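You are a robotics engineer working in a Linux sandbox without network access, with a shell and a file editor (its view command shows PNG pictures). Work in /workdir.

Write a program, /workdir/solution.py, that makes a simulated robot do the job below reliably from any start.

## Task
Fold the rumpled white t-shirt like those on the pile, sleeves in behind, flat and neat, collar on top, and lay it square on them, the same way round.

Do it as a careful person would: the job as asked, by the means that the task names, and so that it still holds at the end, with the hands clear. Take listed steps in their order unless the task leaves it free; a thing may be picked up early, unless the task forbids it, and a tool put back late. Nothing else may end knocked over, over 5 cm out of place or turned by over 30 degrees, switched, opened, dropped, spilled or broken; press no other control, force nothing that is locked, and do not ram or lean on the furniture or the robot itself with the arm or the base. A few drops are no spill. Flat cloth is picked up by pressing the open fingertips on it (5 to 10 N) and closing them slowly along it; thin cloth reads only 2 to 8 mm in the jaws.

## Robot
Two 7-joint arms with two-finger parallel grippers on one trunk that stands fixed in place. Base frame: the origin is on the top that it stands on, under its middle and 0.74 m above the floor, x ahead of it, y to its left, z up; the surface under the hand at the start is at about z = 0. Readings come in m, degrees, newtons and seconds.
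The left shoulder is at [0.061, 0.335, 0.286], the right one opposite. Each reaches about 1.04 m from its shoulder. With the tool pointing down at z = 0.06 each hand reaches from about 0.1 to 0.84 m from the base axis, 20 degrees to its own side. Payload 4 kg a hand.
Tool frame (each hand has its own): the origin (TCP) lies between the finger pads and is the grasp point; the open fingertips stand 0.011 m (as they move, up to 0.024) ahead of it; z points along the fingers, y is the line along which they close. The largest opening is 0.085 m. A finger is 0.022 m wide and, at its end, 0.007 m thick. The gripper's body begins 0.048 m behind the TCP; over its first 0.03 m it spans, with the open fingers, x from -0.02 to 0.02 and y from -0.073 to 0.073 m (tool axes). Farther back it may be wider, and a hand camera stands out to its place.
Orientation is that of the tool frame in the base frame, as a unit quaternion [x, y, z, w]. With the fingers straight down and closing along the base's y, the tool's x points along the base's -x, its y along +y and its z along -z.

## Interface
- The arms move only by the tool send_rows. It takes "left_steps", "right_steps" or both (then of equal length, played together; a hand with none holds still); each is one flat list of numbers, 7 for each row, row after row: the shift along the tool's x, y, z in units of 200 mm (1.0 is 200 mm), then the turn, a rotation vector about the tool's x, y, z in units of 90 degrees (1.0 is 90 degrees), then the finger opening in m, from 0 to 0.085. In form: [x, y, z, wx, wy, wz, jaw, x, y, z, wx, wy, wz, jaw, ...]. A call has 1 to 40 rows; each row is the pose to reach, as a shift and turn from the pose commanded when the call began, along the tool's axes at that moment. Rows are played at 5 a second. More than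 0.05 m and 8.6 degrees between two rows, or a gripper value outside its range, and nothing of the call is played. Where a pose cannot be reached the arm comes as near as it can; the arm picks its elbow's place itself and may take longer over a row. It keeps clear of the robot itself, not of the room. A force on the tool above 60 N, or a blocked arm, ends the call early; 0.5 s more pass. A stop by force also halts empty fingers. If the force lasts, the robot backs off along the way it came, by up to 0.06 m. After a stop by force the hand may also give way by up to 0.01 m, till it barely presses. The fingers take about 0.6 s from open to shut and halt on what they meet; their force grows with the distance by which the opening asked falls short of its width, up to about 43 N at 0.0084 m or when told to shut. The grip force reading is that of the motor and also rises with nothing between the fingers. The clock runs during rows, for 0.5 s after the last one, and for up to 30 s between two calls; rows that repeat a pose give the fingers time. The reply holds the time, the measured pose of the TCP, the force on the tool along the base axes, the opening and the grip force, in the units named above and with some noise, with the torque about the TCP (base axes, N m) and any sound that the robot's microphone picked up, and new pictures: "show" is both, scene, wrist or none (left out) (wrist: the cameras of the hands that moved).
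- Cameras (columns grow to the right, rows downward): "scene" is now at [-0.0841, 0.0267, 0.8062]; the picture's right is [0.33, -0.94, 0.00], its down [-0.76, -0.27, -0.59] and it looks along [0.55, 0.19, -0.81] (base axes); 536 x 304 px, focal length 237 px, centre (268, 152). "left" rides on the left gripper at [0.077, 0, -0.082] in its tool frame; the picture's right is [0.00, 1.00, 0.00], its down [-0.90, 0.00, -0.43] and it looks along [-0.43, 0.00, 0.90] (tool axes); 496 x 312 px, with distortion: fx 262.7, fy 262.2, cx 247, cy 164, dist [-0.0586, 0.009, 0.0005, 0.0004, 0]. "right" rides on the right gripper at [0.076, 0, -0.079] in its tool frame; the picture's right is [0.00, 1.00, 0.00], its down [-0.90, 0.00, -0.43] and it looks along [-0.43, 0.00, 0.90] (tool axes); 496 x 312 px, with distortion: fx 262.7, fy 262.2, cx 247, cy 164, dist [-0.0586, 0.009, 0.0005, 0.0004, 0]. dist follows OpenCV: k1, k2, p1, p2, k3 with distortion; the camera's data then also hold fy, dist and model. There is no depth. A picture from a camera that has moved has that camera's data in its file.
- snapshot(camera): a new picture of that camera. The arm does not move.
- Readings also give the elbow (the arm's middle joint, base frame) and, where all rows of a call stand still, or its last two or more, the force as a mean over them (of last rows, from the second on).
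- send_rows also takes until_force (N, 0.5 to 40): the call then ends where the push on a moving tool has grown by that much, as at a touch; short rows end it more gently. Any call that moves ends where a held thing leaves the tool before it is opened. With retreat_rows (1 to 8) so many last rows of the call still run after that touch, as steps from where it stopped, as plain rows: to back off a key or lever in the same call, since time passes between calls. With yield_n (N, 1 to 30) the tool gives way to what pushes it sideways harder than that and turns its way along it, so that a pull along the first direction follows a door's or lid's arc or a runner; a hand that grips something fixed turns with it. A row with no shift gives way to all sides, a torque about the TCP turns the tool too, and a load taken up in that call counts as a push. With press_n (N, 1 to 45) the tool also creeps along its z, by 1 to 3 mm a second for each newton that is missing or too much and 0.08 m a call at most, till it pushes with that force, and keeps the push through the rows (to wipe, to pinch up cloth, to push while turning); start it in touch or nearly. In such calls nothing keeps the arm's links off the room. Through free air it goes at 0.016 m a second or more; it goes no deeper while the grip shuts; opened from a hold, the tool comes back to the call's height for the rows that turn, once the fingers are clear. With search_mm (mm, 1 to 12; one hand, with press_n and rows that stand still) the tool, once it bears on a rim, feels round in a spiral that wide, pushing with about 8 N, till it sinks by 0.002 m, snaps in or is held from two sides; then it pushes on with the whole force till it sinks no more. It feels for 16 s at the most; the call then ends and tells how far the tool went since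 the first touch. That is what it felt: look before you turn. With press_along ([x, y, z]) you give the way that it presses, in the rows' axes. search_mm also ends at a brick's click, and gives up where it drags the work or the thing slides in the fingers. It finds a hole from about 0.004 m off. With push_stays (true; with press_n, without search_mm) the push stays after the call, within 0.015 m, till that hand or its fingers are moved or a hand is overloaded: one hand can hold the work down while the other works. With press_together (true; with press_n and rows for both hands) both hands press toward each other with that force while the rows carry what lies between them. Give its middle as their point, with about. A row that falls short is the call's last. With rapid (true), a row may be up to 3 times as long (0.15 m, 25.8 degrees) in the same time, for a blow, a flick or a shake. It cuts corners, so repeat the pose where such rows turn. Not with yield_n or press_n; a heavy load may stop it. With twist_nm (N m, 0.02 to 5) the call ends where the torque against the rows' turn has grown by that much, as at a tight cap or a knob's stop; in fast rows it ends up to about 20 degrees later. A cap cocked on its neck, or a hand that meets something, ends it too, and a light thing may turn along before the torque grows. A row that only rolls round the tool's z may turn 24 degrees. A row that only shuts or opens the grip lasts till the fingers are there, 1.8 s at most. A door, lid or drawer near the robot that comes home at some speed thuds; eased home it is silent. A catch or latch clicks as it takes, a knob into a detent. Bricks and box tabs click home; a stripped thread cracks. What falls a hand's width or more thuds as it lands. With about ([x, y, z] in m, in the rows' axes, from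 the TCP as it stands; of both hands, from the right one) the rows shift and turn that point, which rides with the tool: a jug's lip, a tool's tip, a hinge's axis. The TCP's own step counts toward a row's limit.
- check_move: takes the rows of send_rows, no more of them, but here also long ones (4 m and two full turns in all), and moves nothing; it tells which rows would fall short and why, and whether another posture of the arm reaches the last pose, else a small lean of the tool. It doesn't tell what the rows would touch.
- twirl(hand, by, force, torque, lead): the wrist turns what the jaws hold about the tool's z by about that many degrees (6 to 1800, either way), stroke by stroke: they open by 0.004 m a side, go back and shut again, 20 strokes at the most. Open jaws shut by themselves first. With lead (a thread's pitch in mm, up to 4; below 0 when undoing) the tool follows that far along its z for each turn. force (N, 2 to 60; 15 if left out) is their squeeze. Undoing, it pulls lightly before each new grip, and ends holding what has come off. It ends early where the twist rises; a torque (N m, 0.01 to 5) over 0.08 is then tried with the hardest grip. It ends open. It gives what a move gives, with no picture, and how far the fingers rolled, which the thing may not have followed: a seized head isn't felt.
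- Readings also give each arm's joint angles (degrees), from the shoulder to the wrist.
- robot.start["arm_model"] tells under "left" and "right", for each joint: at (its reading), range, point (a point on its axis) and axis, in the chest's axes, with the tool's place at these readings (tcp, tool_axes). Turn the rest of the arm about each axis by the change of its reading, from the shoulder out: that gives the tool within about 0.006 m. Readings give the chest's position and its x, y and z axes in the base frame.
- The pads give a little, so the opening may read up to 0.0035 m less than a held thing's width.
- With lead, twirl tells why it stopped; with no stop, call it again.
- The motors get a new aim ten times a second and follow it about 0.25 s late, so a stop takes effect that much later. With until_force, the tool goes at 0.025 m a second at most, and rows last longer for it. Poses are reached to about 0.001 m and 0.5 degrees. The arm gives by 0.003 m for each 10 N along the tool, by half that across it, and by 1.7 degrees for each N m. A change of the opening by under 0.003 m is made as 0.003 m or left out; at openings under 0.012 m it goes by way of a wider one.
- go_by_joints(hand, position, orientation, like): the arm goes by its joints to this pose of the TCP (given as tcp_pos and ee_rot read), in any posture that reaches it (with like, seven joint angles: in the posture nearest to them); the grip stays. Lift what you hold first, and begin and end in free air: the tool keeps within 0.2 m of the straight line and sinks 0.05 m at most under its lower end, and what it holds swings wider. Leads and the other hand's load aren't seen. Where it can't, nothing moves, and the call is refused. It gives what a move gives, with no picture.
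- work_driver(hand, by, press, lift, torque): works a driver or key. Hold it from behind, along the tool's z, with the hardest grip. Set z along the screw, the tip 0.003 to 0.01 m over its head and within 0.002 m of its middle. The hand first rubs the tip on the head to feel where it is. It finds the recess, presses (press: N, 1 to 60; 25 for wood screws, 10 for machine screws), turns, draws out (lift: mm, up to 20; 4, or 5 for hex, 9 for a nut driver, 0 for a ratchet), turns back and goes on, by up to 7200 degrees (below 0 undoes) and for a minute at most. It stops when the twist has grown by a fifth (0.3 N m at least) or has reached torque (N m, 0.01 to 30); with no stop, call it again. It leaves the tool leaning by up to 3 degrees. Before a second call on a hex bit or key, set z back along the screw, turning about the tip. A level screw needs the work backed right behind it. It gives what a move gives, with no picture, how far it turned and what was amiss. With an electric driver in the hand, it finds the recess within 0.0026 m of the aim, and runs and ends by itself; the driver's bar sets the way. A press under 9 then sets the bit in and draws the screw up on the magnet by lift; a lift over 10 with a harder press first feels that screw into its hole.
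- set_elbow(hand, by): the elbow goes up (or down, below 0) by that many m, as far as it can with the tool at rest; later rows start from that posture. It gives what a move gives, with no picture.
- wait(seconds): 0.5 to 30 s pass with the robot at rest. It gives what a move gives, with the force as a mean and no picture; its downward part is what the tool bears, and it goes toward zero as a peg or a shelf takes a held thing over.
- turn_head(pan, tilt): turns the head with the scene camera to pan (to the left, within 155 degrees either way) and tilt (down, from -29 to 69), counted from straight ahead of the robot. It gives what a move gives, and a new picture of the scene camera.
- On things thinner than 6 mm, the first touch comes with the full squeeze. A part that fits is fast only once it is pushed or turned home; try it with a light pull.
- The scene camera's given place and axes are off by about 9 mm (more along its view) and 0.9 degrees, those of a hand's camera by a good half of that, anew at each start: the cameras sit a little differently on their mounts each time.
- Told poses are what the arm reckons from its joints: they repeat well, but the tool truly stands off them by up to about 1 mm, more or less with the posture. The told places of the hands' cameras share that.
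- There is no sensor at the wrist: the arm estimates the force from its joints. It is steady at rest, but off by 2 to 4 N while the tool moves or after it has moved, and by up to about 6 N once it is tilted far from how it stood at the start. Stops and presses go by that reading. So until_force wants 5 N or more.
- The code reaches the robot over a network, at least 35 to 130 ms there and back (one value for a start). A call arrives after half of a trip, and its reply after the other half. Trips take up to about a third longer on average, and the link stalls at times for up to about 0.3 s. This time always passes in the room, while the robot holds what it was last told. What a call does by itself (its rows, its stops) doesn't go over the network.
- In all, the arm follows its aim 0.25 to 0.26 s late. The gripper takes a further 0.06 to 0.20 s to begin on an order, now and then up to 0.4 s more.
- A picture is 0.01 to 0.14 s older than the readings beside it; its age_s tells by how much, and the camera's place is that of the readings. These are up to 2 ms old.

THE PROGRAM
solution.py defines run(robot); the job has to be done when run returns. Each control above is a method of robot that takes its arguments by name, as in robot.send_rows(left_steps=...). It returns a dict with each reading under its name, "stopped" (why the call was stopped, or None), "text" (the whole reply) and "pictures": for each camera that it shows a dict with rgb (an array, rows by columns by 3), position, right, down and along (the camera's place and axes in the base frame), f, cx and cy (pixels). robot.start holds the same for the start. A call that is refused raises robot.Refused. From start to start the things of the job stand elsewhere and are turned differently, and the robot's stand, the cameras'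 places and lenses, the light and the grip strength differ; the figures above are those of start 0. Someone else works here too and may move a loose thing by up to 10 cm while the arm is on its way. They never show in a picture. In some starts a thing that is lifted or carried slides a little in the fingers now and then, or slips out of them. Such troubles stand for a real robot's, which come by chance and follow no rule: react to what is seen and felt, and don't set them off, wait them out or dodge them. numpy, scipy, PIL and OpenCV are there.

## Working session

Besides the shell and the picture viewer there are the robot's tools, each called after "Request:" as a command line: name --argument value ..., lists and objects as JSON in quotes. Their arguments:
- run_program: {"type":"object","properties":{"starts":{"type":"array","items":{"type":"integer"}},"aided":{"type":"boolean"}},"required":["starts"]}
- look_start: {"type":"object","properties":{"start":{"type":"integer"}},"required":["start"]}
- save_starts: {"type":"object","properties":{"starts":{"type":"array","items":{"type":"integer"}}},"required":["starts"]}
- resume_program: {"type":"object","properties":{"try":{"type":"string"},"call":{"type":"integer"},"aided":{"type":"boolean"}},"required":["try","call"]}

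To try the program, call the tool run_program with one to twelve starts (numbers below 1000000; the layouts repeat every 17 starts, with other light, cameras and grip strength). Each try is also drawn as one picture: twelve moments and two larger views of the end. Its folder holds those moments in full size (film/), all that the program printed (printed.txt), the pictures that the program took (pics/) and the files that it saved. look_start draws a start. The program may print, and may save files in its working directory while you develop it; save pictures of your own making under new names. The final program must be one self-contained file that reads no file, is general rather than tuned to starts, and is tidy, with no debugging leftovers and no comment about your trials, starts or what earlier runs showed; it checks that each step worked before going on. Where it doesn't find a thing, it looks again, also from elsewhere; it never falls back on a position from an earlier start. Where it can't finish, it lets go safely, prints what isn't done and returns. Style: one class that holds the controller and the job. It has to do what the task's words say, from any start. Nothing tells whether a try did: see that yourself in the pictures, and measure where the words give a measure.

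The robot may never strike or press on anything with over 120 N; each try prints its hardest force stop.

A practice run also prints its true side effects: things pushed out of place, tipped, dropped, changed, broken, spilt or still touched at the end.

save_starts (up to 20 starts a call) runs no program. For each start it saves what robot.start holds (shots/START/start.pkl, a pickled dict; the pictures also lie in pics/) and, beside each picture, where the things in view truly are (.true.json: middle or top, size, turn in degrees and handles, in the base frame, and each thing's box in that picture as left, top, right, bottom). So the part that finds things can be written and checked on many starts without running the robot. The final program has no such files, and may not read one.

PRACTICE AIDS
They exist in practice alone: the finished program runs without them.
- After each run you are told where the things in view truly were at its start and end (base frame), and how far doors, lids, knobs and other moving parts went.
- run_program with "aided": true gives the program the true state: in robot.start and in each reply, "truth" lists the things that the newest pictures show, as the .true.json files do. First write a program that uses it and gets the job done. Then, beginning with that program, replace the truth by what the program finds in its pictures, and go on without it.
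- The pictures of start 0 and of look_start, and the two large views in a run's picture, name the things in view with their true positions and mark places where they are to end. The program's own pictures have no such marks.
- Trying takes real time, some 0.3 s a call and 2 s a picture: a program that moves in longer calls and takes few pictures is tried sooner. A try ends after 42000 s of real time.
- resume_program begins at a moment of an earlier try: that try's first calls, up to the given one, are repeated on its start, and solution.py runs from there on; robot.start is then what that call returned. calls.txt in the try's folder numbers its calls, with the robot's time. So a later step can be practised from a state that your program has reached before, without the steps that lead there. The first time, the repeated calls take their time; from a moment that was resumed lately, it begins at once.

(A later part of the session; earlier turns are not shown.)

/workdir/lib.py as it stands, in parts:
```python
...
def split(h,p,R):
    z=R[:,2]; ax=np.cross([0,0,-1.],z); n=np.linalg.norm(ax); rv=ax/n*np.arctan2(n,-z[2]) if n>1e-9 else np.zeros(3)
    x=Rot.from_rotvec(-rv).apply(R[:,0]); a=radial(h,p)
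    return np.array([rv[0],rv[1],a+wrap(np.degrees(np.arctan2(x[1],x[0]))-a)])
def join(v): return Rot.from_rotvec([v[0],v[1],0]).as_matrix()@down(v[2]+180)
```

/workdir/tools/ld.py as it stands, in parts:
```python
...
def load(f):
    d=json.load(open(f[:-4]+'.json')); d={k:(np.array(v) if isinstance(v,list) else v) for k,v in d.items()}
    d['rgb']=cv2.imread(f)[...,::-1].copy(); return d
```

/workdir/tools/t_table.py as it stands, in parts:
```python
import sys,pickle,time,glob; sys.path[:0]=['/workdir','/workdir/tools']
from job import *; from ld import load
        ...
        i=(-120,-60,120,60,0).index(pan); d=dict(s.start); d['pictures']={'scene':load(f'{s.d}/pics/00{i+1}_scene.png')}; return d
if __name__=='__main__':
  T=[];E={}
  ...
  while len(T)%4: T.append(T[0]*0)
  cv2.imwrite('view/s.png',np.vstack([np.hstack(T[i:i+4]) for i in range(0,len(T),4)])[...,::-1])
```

```bash
cd /workdir; cat > tools/summ.py <<'EOF'
import sys,re,glob
for d in sorted(glob.glob(f'runs/{sys.argv[1]}_*')):
    if len(sys.argv)>2 and d.split('start')[1] not in sys.argv[2:]: continue
    out=[]
    for l in open(d+'/log.txt'):
        l=l.strip()
        if l.startswith('HANDLE'): out.append(l.split()[1][:4].upper()+l.split()[3])
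        elif l.startswith('crease'): out.append('c'+l.split()[1][2:])
        elif l.startswith('flat') and 'grave False' in l: out.append('FLAT'+l.split()[1][2:]+('s' if 'slight True' in l else ''))
        elif l.startswith('pairs'): out.append('['+l[6:].replace('shoulders','sh')+']')
        elif l.startswith(('trying','starting','not done','letting','Traceback','BUDGET','END','INSPECT','sides','REFUSED','!!')): out.append('<'+l[:70].replace('trying again: ','')+'>')
        elif 'STOP=' in l: out.append('<'+l[l.index('STOP='):][:50]+'>')
    print(d[5:],' '.join(out))
EOF
python tools/summ.py 014
```

```text
014_start34 c.53 DRAW0.1 DRAW0.1 OPEN0.2 c.91 [hem-up] LAY_0.3 c.93 [sh-up hem-up] LAY_0.4 c.92 [sh-down hem-down] LAY_0.8 c.92 [sh-down hem-down] LAY_0.4 FLAT.94 FOLD0.0 <sides [1] aim 0.094 got 0.103 m0.94 moved 0.012 1> FOLD2.2 <BUDGET>
014_start35 c.51 DRAW1.1 DRAW0.3 OPEN1.6 c.86 [sh-down] LAY_1.6 FLAT.91s c.92 [sh-down hem-down] LAY_0.9 FLAT.94s c.95 [sh-down hem-down] LAY_0.9 FLAT.93s FOLD0.0 <sides [1] aim 0.095 got 0.105 m0.93 moved 0.004 0> FOLD0.0 <sides [1, -1] aim 0.087 got 0.097 m0.95 moved 0.012 -1> FOLD1.2 STAC0.6 <BUDGET>
014_start36 c.60 DRAW0.1 DRAW0.1 OPEN0.7 c.88 [sh-up] LAY_0.8 FLAT.90s c.92 [sh-down hem-down] LAY_0.6 FLAT.91s c.94 [sh-down hem-down] LAY_1.0 FLAT.92 FOLD0.0 <sides [1] aim 0.094 got 0.109 m0.93 moved 0.005 2> FOLD0.0 <sides [1] aim 0.094 got 0.105 m0.94 moved 0.013 0> FOLD0.0 <BUDGET>
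014_start37 c.62 DRAW0.1 DRAW0.1 OPEN0.3 c.88 [sh-down] LAY_0.3 FLAT.95 FOLD0.1 <sides [1] aim 0.093 got 0.096 m0.95 moved 0.007 -1> FOLD1.2 <sides [1, -1] aim 0.089 got 0.101 m0.96 moved 0.009 1> FOLD0.3 <starting over: the shirt has moved> c.89 DRAW0.1 DRAW0.3 OPEN0.2 c.87 [sh-down] LAY_0.4 c.89 DRAW0.1 <BUDGET>
014_start38 c.57 DRAW0.6 OPEN2.6 c.85 [hem-up] LAY_8.7 c.91 [sh-down] LAY_3.8 <the shirt has moved> FLAT.93s c.95 [sh-down hem-down] LAY_3.4 <the shirt has moved> FLAT.93s c.95 [sh-down hem-down] LAY_3.4 <the shirt has moved> FLAT.93s FOLD15.6 <starting over: the arms cannot do that where the shirt lies> FLAT.93s c.95 [sh-down hem-down] LAY_2.9 <the shirt has moved> FLAT.93s c.95 [sh-down hem-down] LAY_3.4 <the shirt has moved> FLAT.93s FOLD15.6 <starting over: the arms cannot do that where the shirt lies> FLAT.93s c.95 [sh-down hem-down] LAY_3.8 <the shirt has moved> FLAT.93s c.95 [sh-down hem-down] LAY_3.8 <the shirt has moved> FLAT.93s FOLD15.5 <starting over: the arms cannot do that where the shirt lies> <not done: the shirt could not be folded neatly> <END>
014_start39 c.56 DRAW0.3 DRAW0.3 OPEN0.4 c.84 [sh-down] LAY_6.4 c.87 [sh-down] LAY_0.6 <the shirt has moved> c.88 [sh-down] LAY_0.6 <the shirt has moved> FLAT.86s c.89 [sh-down hem-down] LAY_1.4 <the shirt has moved> c.88 [sh-down] LAY_1.8 c.90 [sh-down hem-down] LAY_4.0 <!! left hand out of reach, approached as far as the arm can: row 5 (ro> <a move ended early: out of reach> c.91 [sh-down hem-down] LAY_2.3 <the shirt has moved> c.91 [sh-down hem-down] LAY_3.3 FLAT.91 FOLD0.2 <sides [1] aim 0.092 got 0.174 m0.84 moved 0.002 0> FOLD0.0 <starting over: the shirt has moved> c.91 DRAW2.0 OPEN11.1 <the shirt has moved> c.75 DRAW0.4 <BUDGET>
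014_start42 c.58 DRAW0.1 OPEN1.6 c.86 [hem-up] LAY_2.7 <the shirt has moved> c.86 [hem-up] LAY_2.7 <the shirt has moved> c.86 [hem-up] LAY_0.8 <the shirt has moved> c.86 [hem-up] LAY_3.9 <the shirt has moved> c.86 [hem-up] LAY_2.7 <the shirt has moved> c.86 [hem-up] LAY_0.8 <the shirt has moved> c.86 [hem-up] LAY_4.2 <the shirt has moved> c.86 [hem-up] LAY_3.9 <the shirt has moved> c.86 [hem-up] LAY_3.0 <the shirt has moved> c.86 [hem-up] LAY_2.0 <the shirt has moved> c.86 [hem-up] LAY_3.6 <the shirt has moved> c.86 [hem-up] LAY_3.9 <the shirt has moved> c.86 [hem-up] LAY_0.8 <the shirt has moved> c.86 [hem-up] LAY_2.1 <the shirt has moved> <not done: the shirt could not be spread out flat> <END>
014_start43 c.63 DRAW0.1 DRAW0.1 OPEN0.1 c.93 [sh-down] LAY_0.8 FLAT.92s c.96 [sh-down hem-down] LAY_1.2 FLAT.92s c.95 [sh-down hem-down] LAY_0.7 FLAT.93s FOLD0.0 <sides [1] aim 0.092 got 0.099 m0.92 moved 0.004 0> FOLD0.1 <sides [1, -1] aim 0.086 got 0.095 m0.96 moved 0.004 0> FOLD0.9 STAC0.4 <BUDGET>
014_start45 c.49 DRAW0.2 DRAW0.1 OPEN0.4 c.90 [sh-up hem-up] LAY_2.3 c.92 [sh-down] LAY_2.7 c.93 [sh-down hem-down] LAY_2.7 c.92 [sh-down hem-down] LAY_0.6 FLAT.94 FOLD2.1 <sides [1] aim 0.092 got 0.104 m0.95 moved 0.004 1> FOLD0.0 <sides [1, -1] aim 0.084 got 0.094 m0.95 moved 0.009 -1> FOLD0.7 <starting over: the shirt has moved> c.88 DRAW0.3 <BUDGET>
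014_start46 c.58 DRAW0.1 DRAW0.3 OPEN0.7 c.76 DRAW0.5 OPEN0.1 c.93 [hem-down] LAY_7.1 FLAT.93 FOLD0.4 <sides [1] aim 0.092 got 0.099 m0.94 moved 0.005 1> FOLD3.1 <sides [1, -1] aim 0.085 got 0.092 m0.94 moved 0.006 4> FOLD4.4 <!! left hand out of reach, approached as far as the arm can: row 18 (r> <starting over: a move ended early: out of reach> <!! left hand out of reach, approached as far as the arm can: row 3 (ro> <!! left hand out of reach, approached as far as the arm can: row 1 (ro> <a move ended early: out of reach> c.55 DRAW0.8 <REFUSED go_by_joints it found no way there; nothing moved> <the left hand cannot get there: it found no way there; n> c.52 DRAW0.3 <BUDGET>
014_start47 c.49 DRAW0.1 DRAW0.1 OPEN5.4 <STOP=stopped in row 29 (right hand): the arm was b> <a move ended early: stopped in row 29 (right hand): the > c.60 DRAW0.4 OPEN0.6 c.87 [sh-down] LAY_5.8 FLAT.93 FOLD0.0 <sides [1] aim 0.093 got 0.094 m0.94 moved 0.016 3> FOLD3.7 <BUDGET>
014_start49 c.52 DRAW0.1 DRAW0.3 OPEN1.8 c.72 DRAW0.4 <REFUSED go_by_joints it found no way there; nothing moved> <the left hand cannot get there: it found no way there; n> c.71 DRAW0.3 OPEN1.8 c.86 [sh-down] LAY_7.2 c.88 DRAW1.6 OPEN1.3 c.84 [sh-down] LAY_7.2 FLAT.93s c.94 [sh-down hem-down] LAY_5.7 <the shirt has moved> <BUDGET>
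```

```bash
cd /workdir && cat > tools/looks.py <<'EOF'
import sys,glob,pickle,cv2,numpy as np,re
# looks.py run scale starts... : one row per start, every look, with what followed
run,sc=sys.argv[1],float(sys.argv[2]); rows=[]; C=0.0025
def loadlook(f):
    o,rgb,m,s,i,fr=pickle.load(open(f,'rb')); n=rgb.shape[0]; u=lambda b:np.unpackbits(b)[:n*n].reshape(n,n)>0
    return o,rgb,u(m),u(s),u(i),u(fr)
if __name__=='__main__':
  for k in sys.argv[3:]:
    d=f'runs/{run}_start{k}'; log=open(d+'/log.txt').read().split('\nLOOK ')[1:]; T=[]
    for f,l in zip(sorted(glob.glob(d+'/look*.pkl')),log):
        o,rgb,m,s,i,fr=loadlook(f); im=(rgb*(0.45+0.55*s[...,None])).astype('u1').copy()
        h=re.search(r'HANDLE (\w+) .*',l); t=f'{k}:{f[-7:-4]}'
        if h:
            t+=' '+h[1][:4]
            for x,y in re.findall(r"\['\(([-\d.]+),([-\d.]+)\)",h[0]): cv2.circle(im,(int((float(y)-o.imag)/C),int((float(x)-o.real)/C)),3,(0,0,255),-1)
        tr=re.search(r"TRUE (.*)",l)
        if tr:
            tr=eval(tr[1])
            for p,col in zip(tr['own_corners']+[tr['neck']],[(255,0,0),(255,0,0),(0,160,0),(0,160,0),(255,0,255)]): cv2.circle(im,(int((p[1]-o.imag)/C),int((p[0]-o.real)/C)),2,col,-1)
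        c=np.argwhere(m); c=(c.min(0)+c.max(0))/2; n=116
        im=cv2.getRectSubPix(im,(2*n,2*n),(float(round(c[1])),float(round(c[0]))))[::-1,::-1]
        im=cv2.resize(im,None,fx=sc,fy=sc,interpolation=cv2.INTER_AREA if sc<1 else cv2.INTER_CUBIC); cv2.putText(im,t,(2,11),0,0.4,(255,255,0),1); T.append(im)
    rows.append(T)
  n=min(max(map(len,rows)),int(2000//rows[0][0].shape[1])); R=[]
  for T in rows:
    for i in range(0,len(T),n): R.append(np.hstack((T[i:i+n]+[T[0]*0]*n)[:n]))
  cv2.imwrite('view/s.png',np.vstack(R)[...,::-1])
EOF
python tools/looks.py 014 0.78 34 35 36 37 43 45
```

```text
(no output)
```

View /workdir/view/s.png

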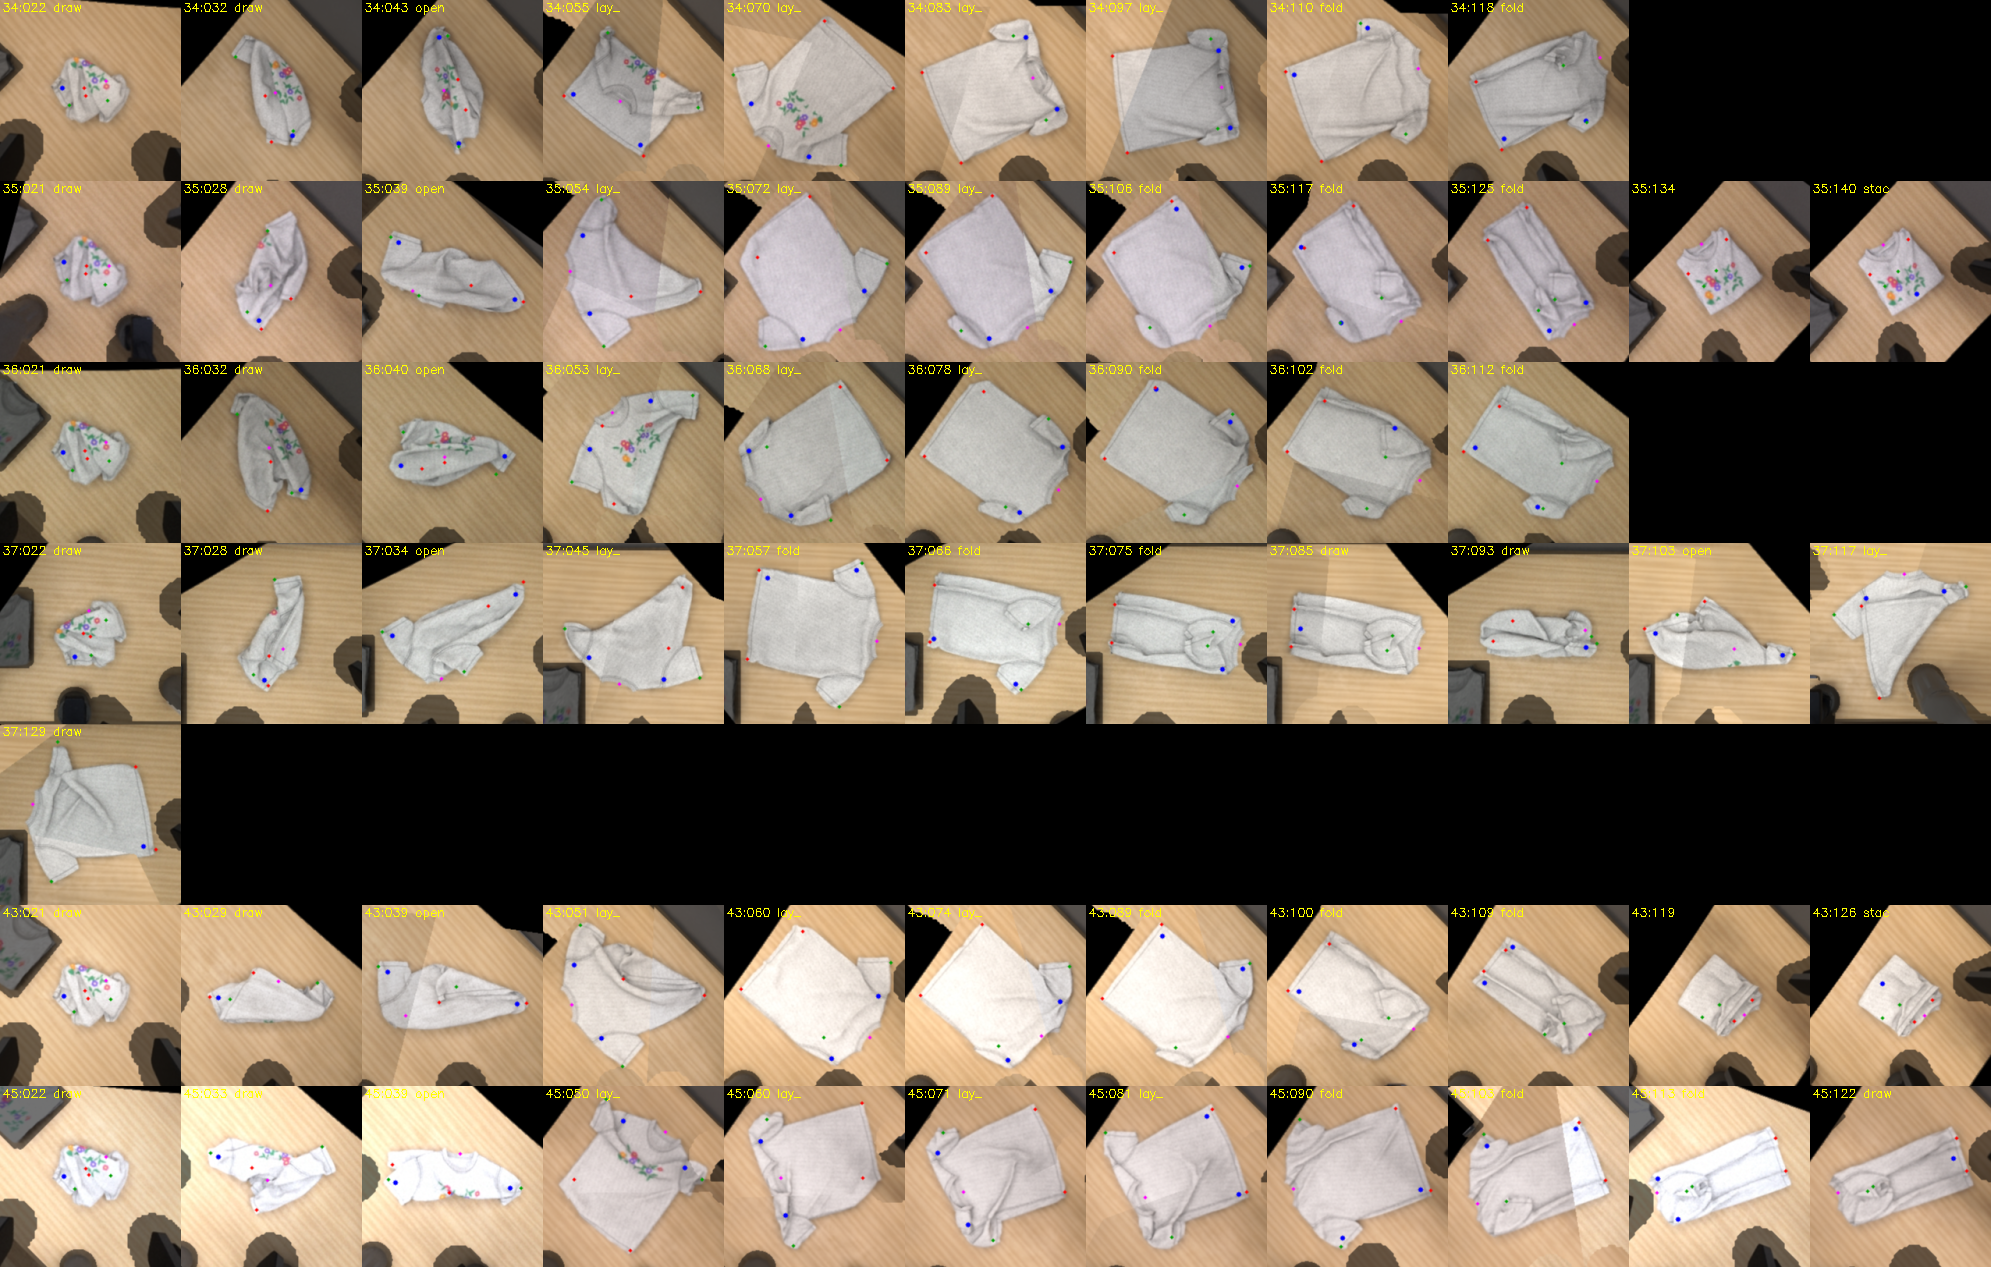

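```bash
cd /workdir && python tools/looks.py 014 0.78 38 39 46 47 49 && cp view/s.png view/s2.png && python - <<'EOF'
import cv2
im=cv2.imread('/workdir/view/s2.png'); print(im.shape)
EOF
```

```text
(1267, 1991, 3)
```

View /workdir/view/s2.png

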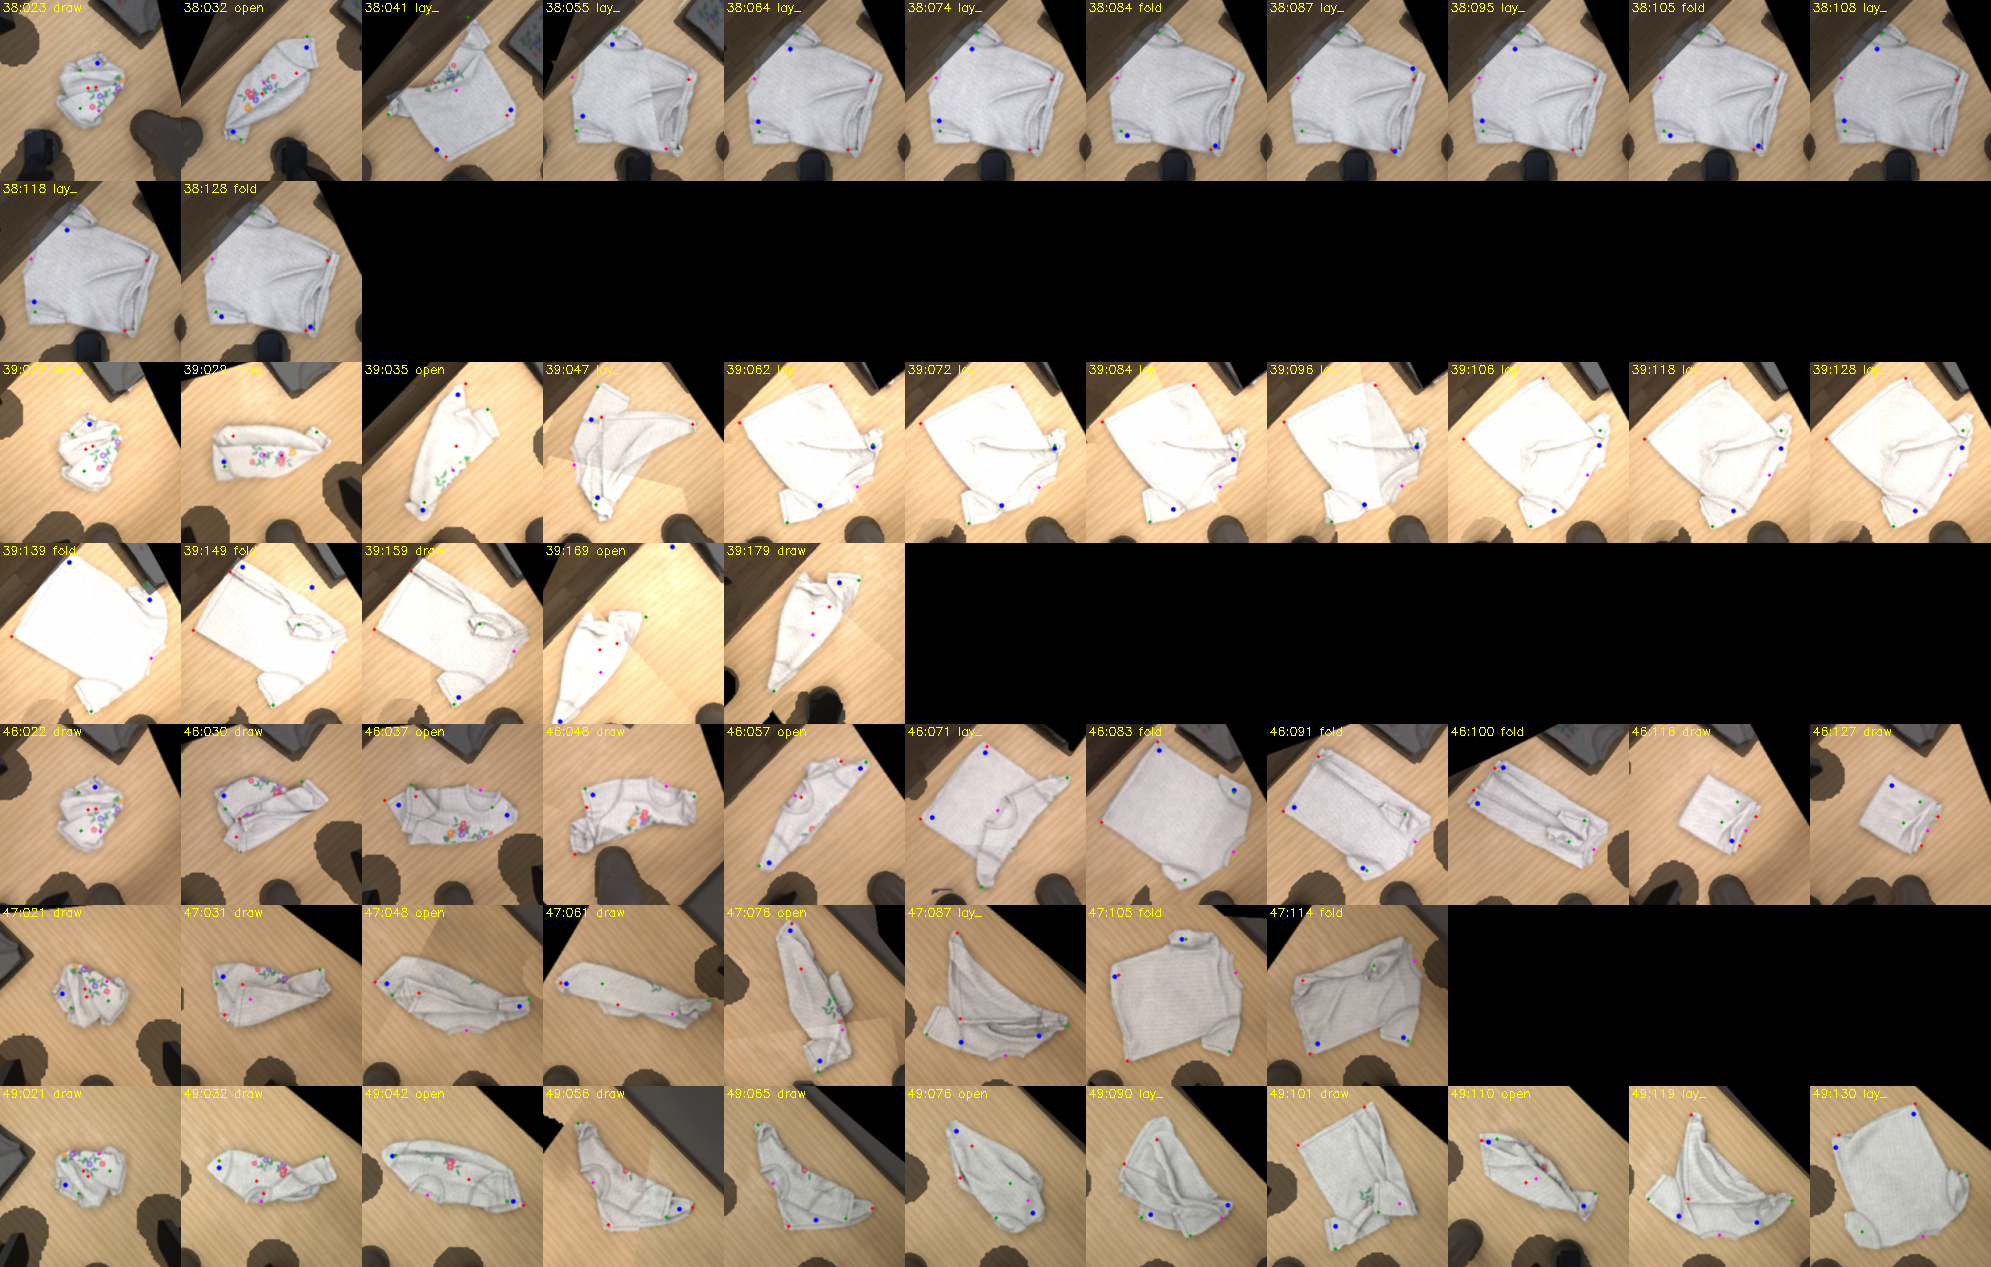

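```bash
cd /workdir && ls runs/014_start35/film runs/014_start35/pics | tr '\n' ' ' | cut -c1-1500; echo; grep -A40 'HANDLE stack' runs/014_start35/log.txt | cut -c1-170; grep -A40 'HANDLE stack' runs/014_start43/log.txt | cut -c1-170; grep -h TRUE runs/014_start{35,43}/log.txt | tail -1
```

```text
runs/014_start35/film: 00_0s.png 01_11s.png 02_19s.png 03_42s.png 04_65s.png 05_93s.png 06_126s.png 07_176s.png 08_221s.png 09_285s.png 10_362s.png 11_436s.png  runs/014_start35/pics: 000_left.json 000_left.png 000_right.json 000_right.png 000_scene.json 000_scene.png 001_scene.json 001_scene.png 002_scene.json 002_scene.png 003_scene.json 003_scene.png 004_scene.json 004_scene.png 005_scene.json 005_scene.png 006_scene.json 006_scene.png 007_scene.json 007_scene.png 008_scene.json 008_scene.png 011_left.json 011_left.png 013_left.json 013_left.png 016_left.json 016_left.png 018_left.json 018_left.png 019_scene.json 019_scene.png 020_scene.json 020_scene.png 021_scene.json 021_scene.png 024_right.json 024_right.png 028_right.json 028_right.png 034_right.json 034_right.png 040_left.json 040_left.png 049_left.json 049_left.png 054_left.json 054_left.png 054_right.json 054_right.png 063_right.json 063_right.png 065_right.json 065_right.png 070_left.json 070_left.png 074_left.json 074_left.png 074_right.json 074_right.png 084_right.json 084_right.png 093_left.json 093_left.png 098_left.json 098_left.png 098_right.json 098_right.png 105_right.json 105_right.png 113_left.json 113_left.png 118_left.json 118_left.png 118_right.json 118_right.png 125_right.json 125_right.png 133_left.json 133_left.png 136_left.json 136_left.png 136_right.json 136_right.png 143_right.json 143_right.png 146_right.json 146_right.png 149_left.json 149_left.png 149_right.json 149_right.png 155_right.json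 1

HANDLE stack cost 0.6 total 0.6 {'left': ['(0.401,0.052)', 11, '(0.251,0.491)', -76, 11]}
[141] t=428.9 real=10 go_by_joints travel<approach<handle<stack
     r [0.086, -0.021, 0.3] F[0.2, 1.7, -3.7] w0.0851 g0.1 q[82, 2, -2, 106, 0, 72, 0]
[142] t=436.1 real=26 go_by_joints travel<approach<handle<stack
     l [0.401, 0.052, 0.125] F[-0.8, -0.3, 2.1] w0.0851 g0.1 q[35, 22, 1, 125, -34, 15, -128]
BUDGET
HANDLE stack cost 0.4 total 0.5 {'left': ['(0.337,0.063)', 0, '(0.517,0.617)', -90, 22]}
[127] t=401.4 real=6 go_by_joints travel<approach<handle<stack
     r [0.183, 0.134, 0.299] F[-1.4, -3.5, 0.7] w0.0848 g0.1 q[74, 24, -2, 77, 1, 79, -1]
[128] t=403.5 real=6 go_by_joints travel<approach<handle<stack
     r [0.031, -0.021, 0.3] F[0.0, -0.8, 1.6] w0.0848 g0.0 q[91, 2, -4, 106, 0, 72, 0]
[129] t=407.2 real=11 go_by_joints travel<approach<handle<stack
     l [0.336, 0.062, 0.124] F[-0.9, 0.0, 0.7] w0.0853 g0.1 q[43, 24, 0, 114, 0, 42, -6]
[130] t=408.5 real=4 1 move<approach<handle<stack
     l [0.337, 0.063, 0.125] F[-2.3, 0.2, -0.1] w0.0416 g0.0 q[44, 25, 0, 113, 0, 42, -6]
[131] t=411.3 real=98 11 move<go<pinch<handle
     l [0.337, 0.063, 0.03] F[0.8, 0.8, 4.3] w0.0036 g24.6 q[44, 37, 0, 118, 0, 25, -6]
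BUDGET
   TRUE {'centre': [0.292, 0.008, 0.014], 'corners': [[0.27, 0.135, 0.017], [0.169, -0.008, 0.013], [0.295, -0.133, 0.006], [0.425, 0.021, 0.025]], 'top_z': 0.051, 'own_corners': [[0.216, -0.04, 0.03], [0.285, -0.097, 0.027], [0.27, 0.009, 0.014], [0.228, 0.064, 0.024]], 'lies_open': 0.27, 'neck': [0.236, -0.072, 0.002]}
```

View /workdir/runs/014_start35/film.png

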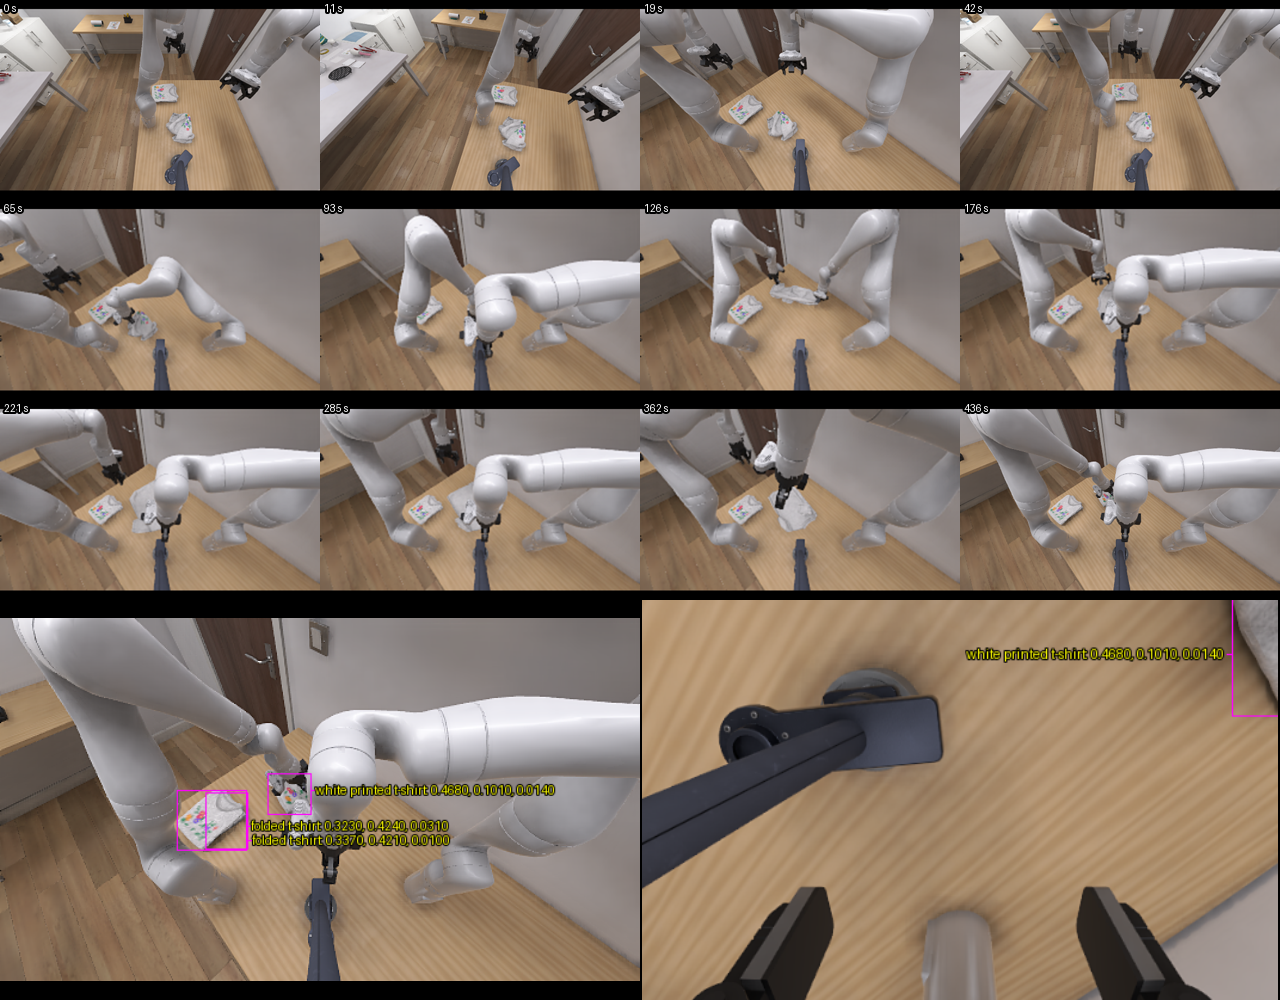

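```bash
cd /workdir && cat > tools/big.py <<'EOF'
import sys; sys.path[:0]=['/workdir/tools']
from looks import *
# big.py run scale half cols k:look ...
run,sc,half,cols=sys.argv[1],float(sys.argv[2]),float(sys.argv[3]),int(sys.argv[4]); T=[]
for a in sys.argv[5:]:
    k,n_=a.split(':'); o,rgb,m,s,i,fr=loadlook(f'runs/{run}_start{k}/look{int(n_):03d}.pkl')
    c=np.argwhere(m); c=(c.min(0)+c.max(0))/2; n=int(half/C); g=np.median(rgb[m].max(-1))
    im=np.clip((rgb*(200/g)-60)*1.35,0,255).astype('u1')
    im=cv2.getRectSubPix(im,(2*n,2*n),(float(round(c[1])),float(round(c[0]))))[::-1,::-1]
    im=cv2.resize(im,None,fx=sc,fy=sc,interpolation=cv2.INTER_CUBIC); cv2.putText(im,a,(2,11),0,0.45,(255,255,0),1); T.append(im)
while len(T)%cols: T.append(T[0]*0)
cv2.imwrite('view/s.png',np.vstack([np.hstack(T[i:i+cols]) for i in range(0,len(T),cols)])[...,::-1])
EOF
sed -i 's/^run,sc=sys.argv\[1\],float(sys.argv\[2\]); rows/run,sc=(sys.argv[1],float(sys.argv[2])) if __name__=="__main__" else (0,0); rows/' tools/looks.py
python tools/big.py 014 2 0.25 4 35:125 35:134 43:109 43:119 37:75 37:85 45:113 46:116 && ls runs/014_start35/pics | tail -22 | grep png | tr '\n' ' '; ls runs/014_start43/pics | tail -16 | grep png | tr '\n' ' '; grep -h '^box' runs/014_start{35,43}/log.txt
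```

```text
143_right.png 146_right.png 149_left.png 149_right.png 155_right.png 159_left.png 159_right.png 165_right.png 167_left.png 169_left.png 171_right.png 136_right.png 139_left.png 139_right.png 147_right.png 151_left.png 153_left.png 155_right.png 159_left.png box 0.220x0.187 fill 0.94 (0.328,0.426) 140
box 0.223x0.189 fill 0.94 (0.327,0.425) 140
box 0.222x0.209 fill 0.90 (0.475,0.104) 35
box 0.222x0.189 fill 0.93 (0.327,0.426) 139
box 0.223x0.208 fill 0.90 (0.474,0.104) 36
box 0.219x0.185 fill 0.93 (0.590,0.558) 141
box 0.219x0.185 fill 0.93 (0.590,0.558) 141
box 0.222x0.202 fill 0.89 (0.290,0.002) 53
box 0.219x0.185 fill 0.93 (0.590,0.559) 141
box 0.220x0.202 fill 0.89 (0.290,0.003) 52
```

View /workdir/view/s.png

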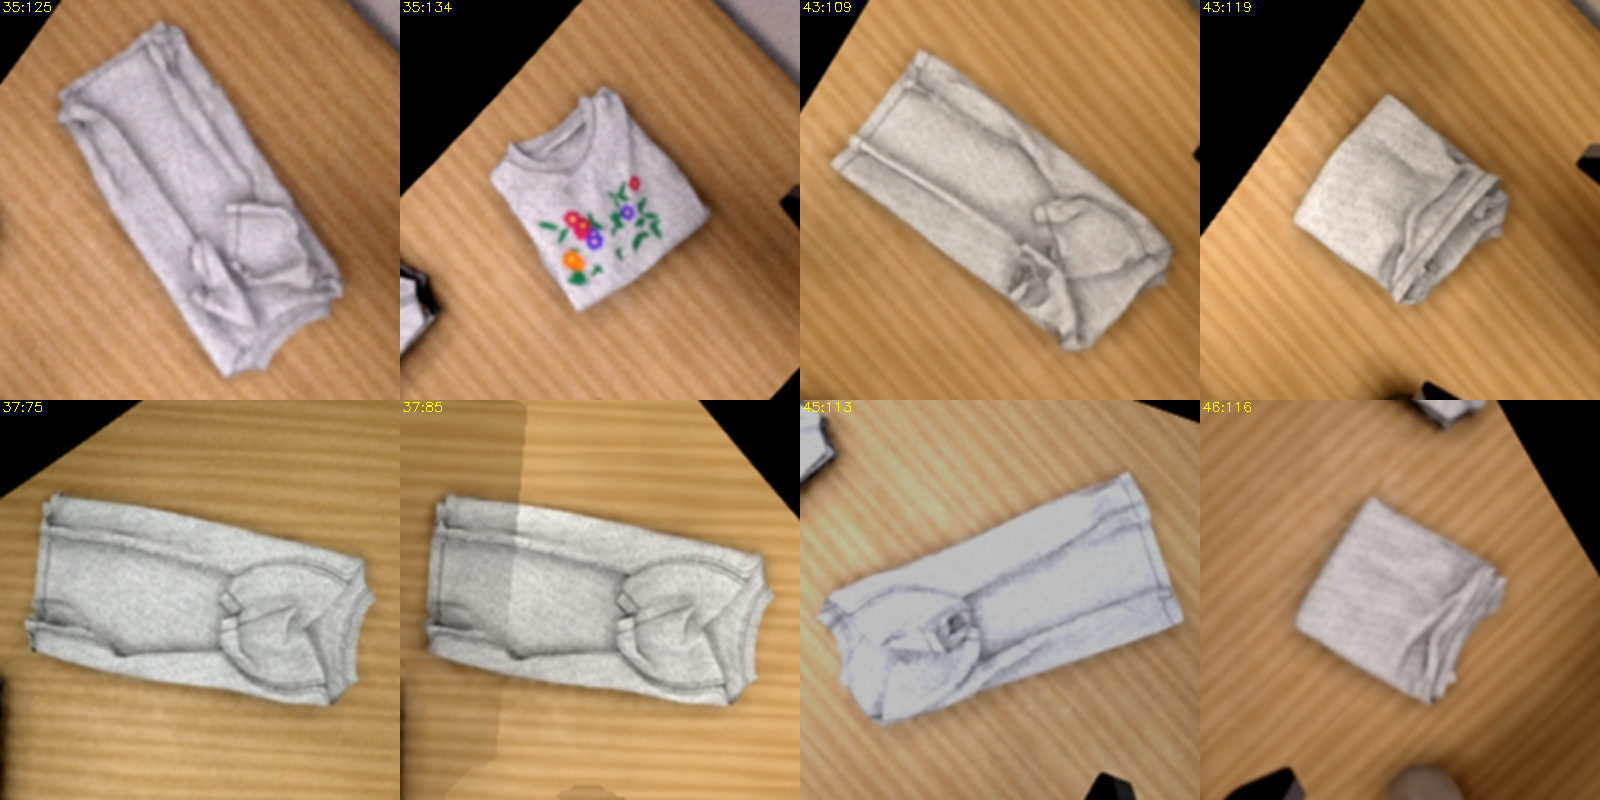

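```bash
cd /workdir && python tools/big.py 014 1.6 0.31 5 34:70 45:90 46:83 38:64 34:83 34:110 35:72 36:68 37:57 43:60 47:105 49:130 45:60 39:62 49:101
```

```text
(no output)
```

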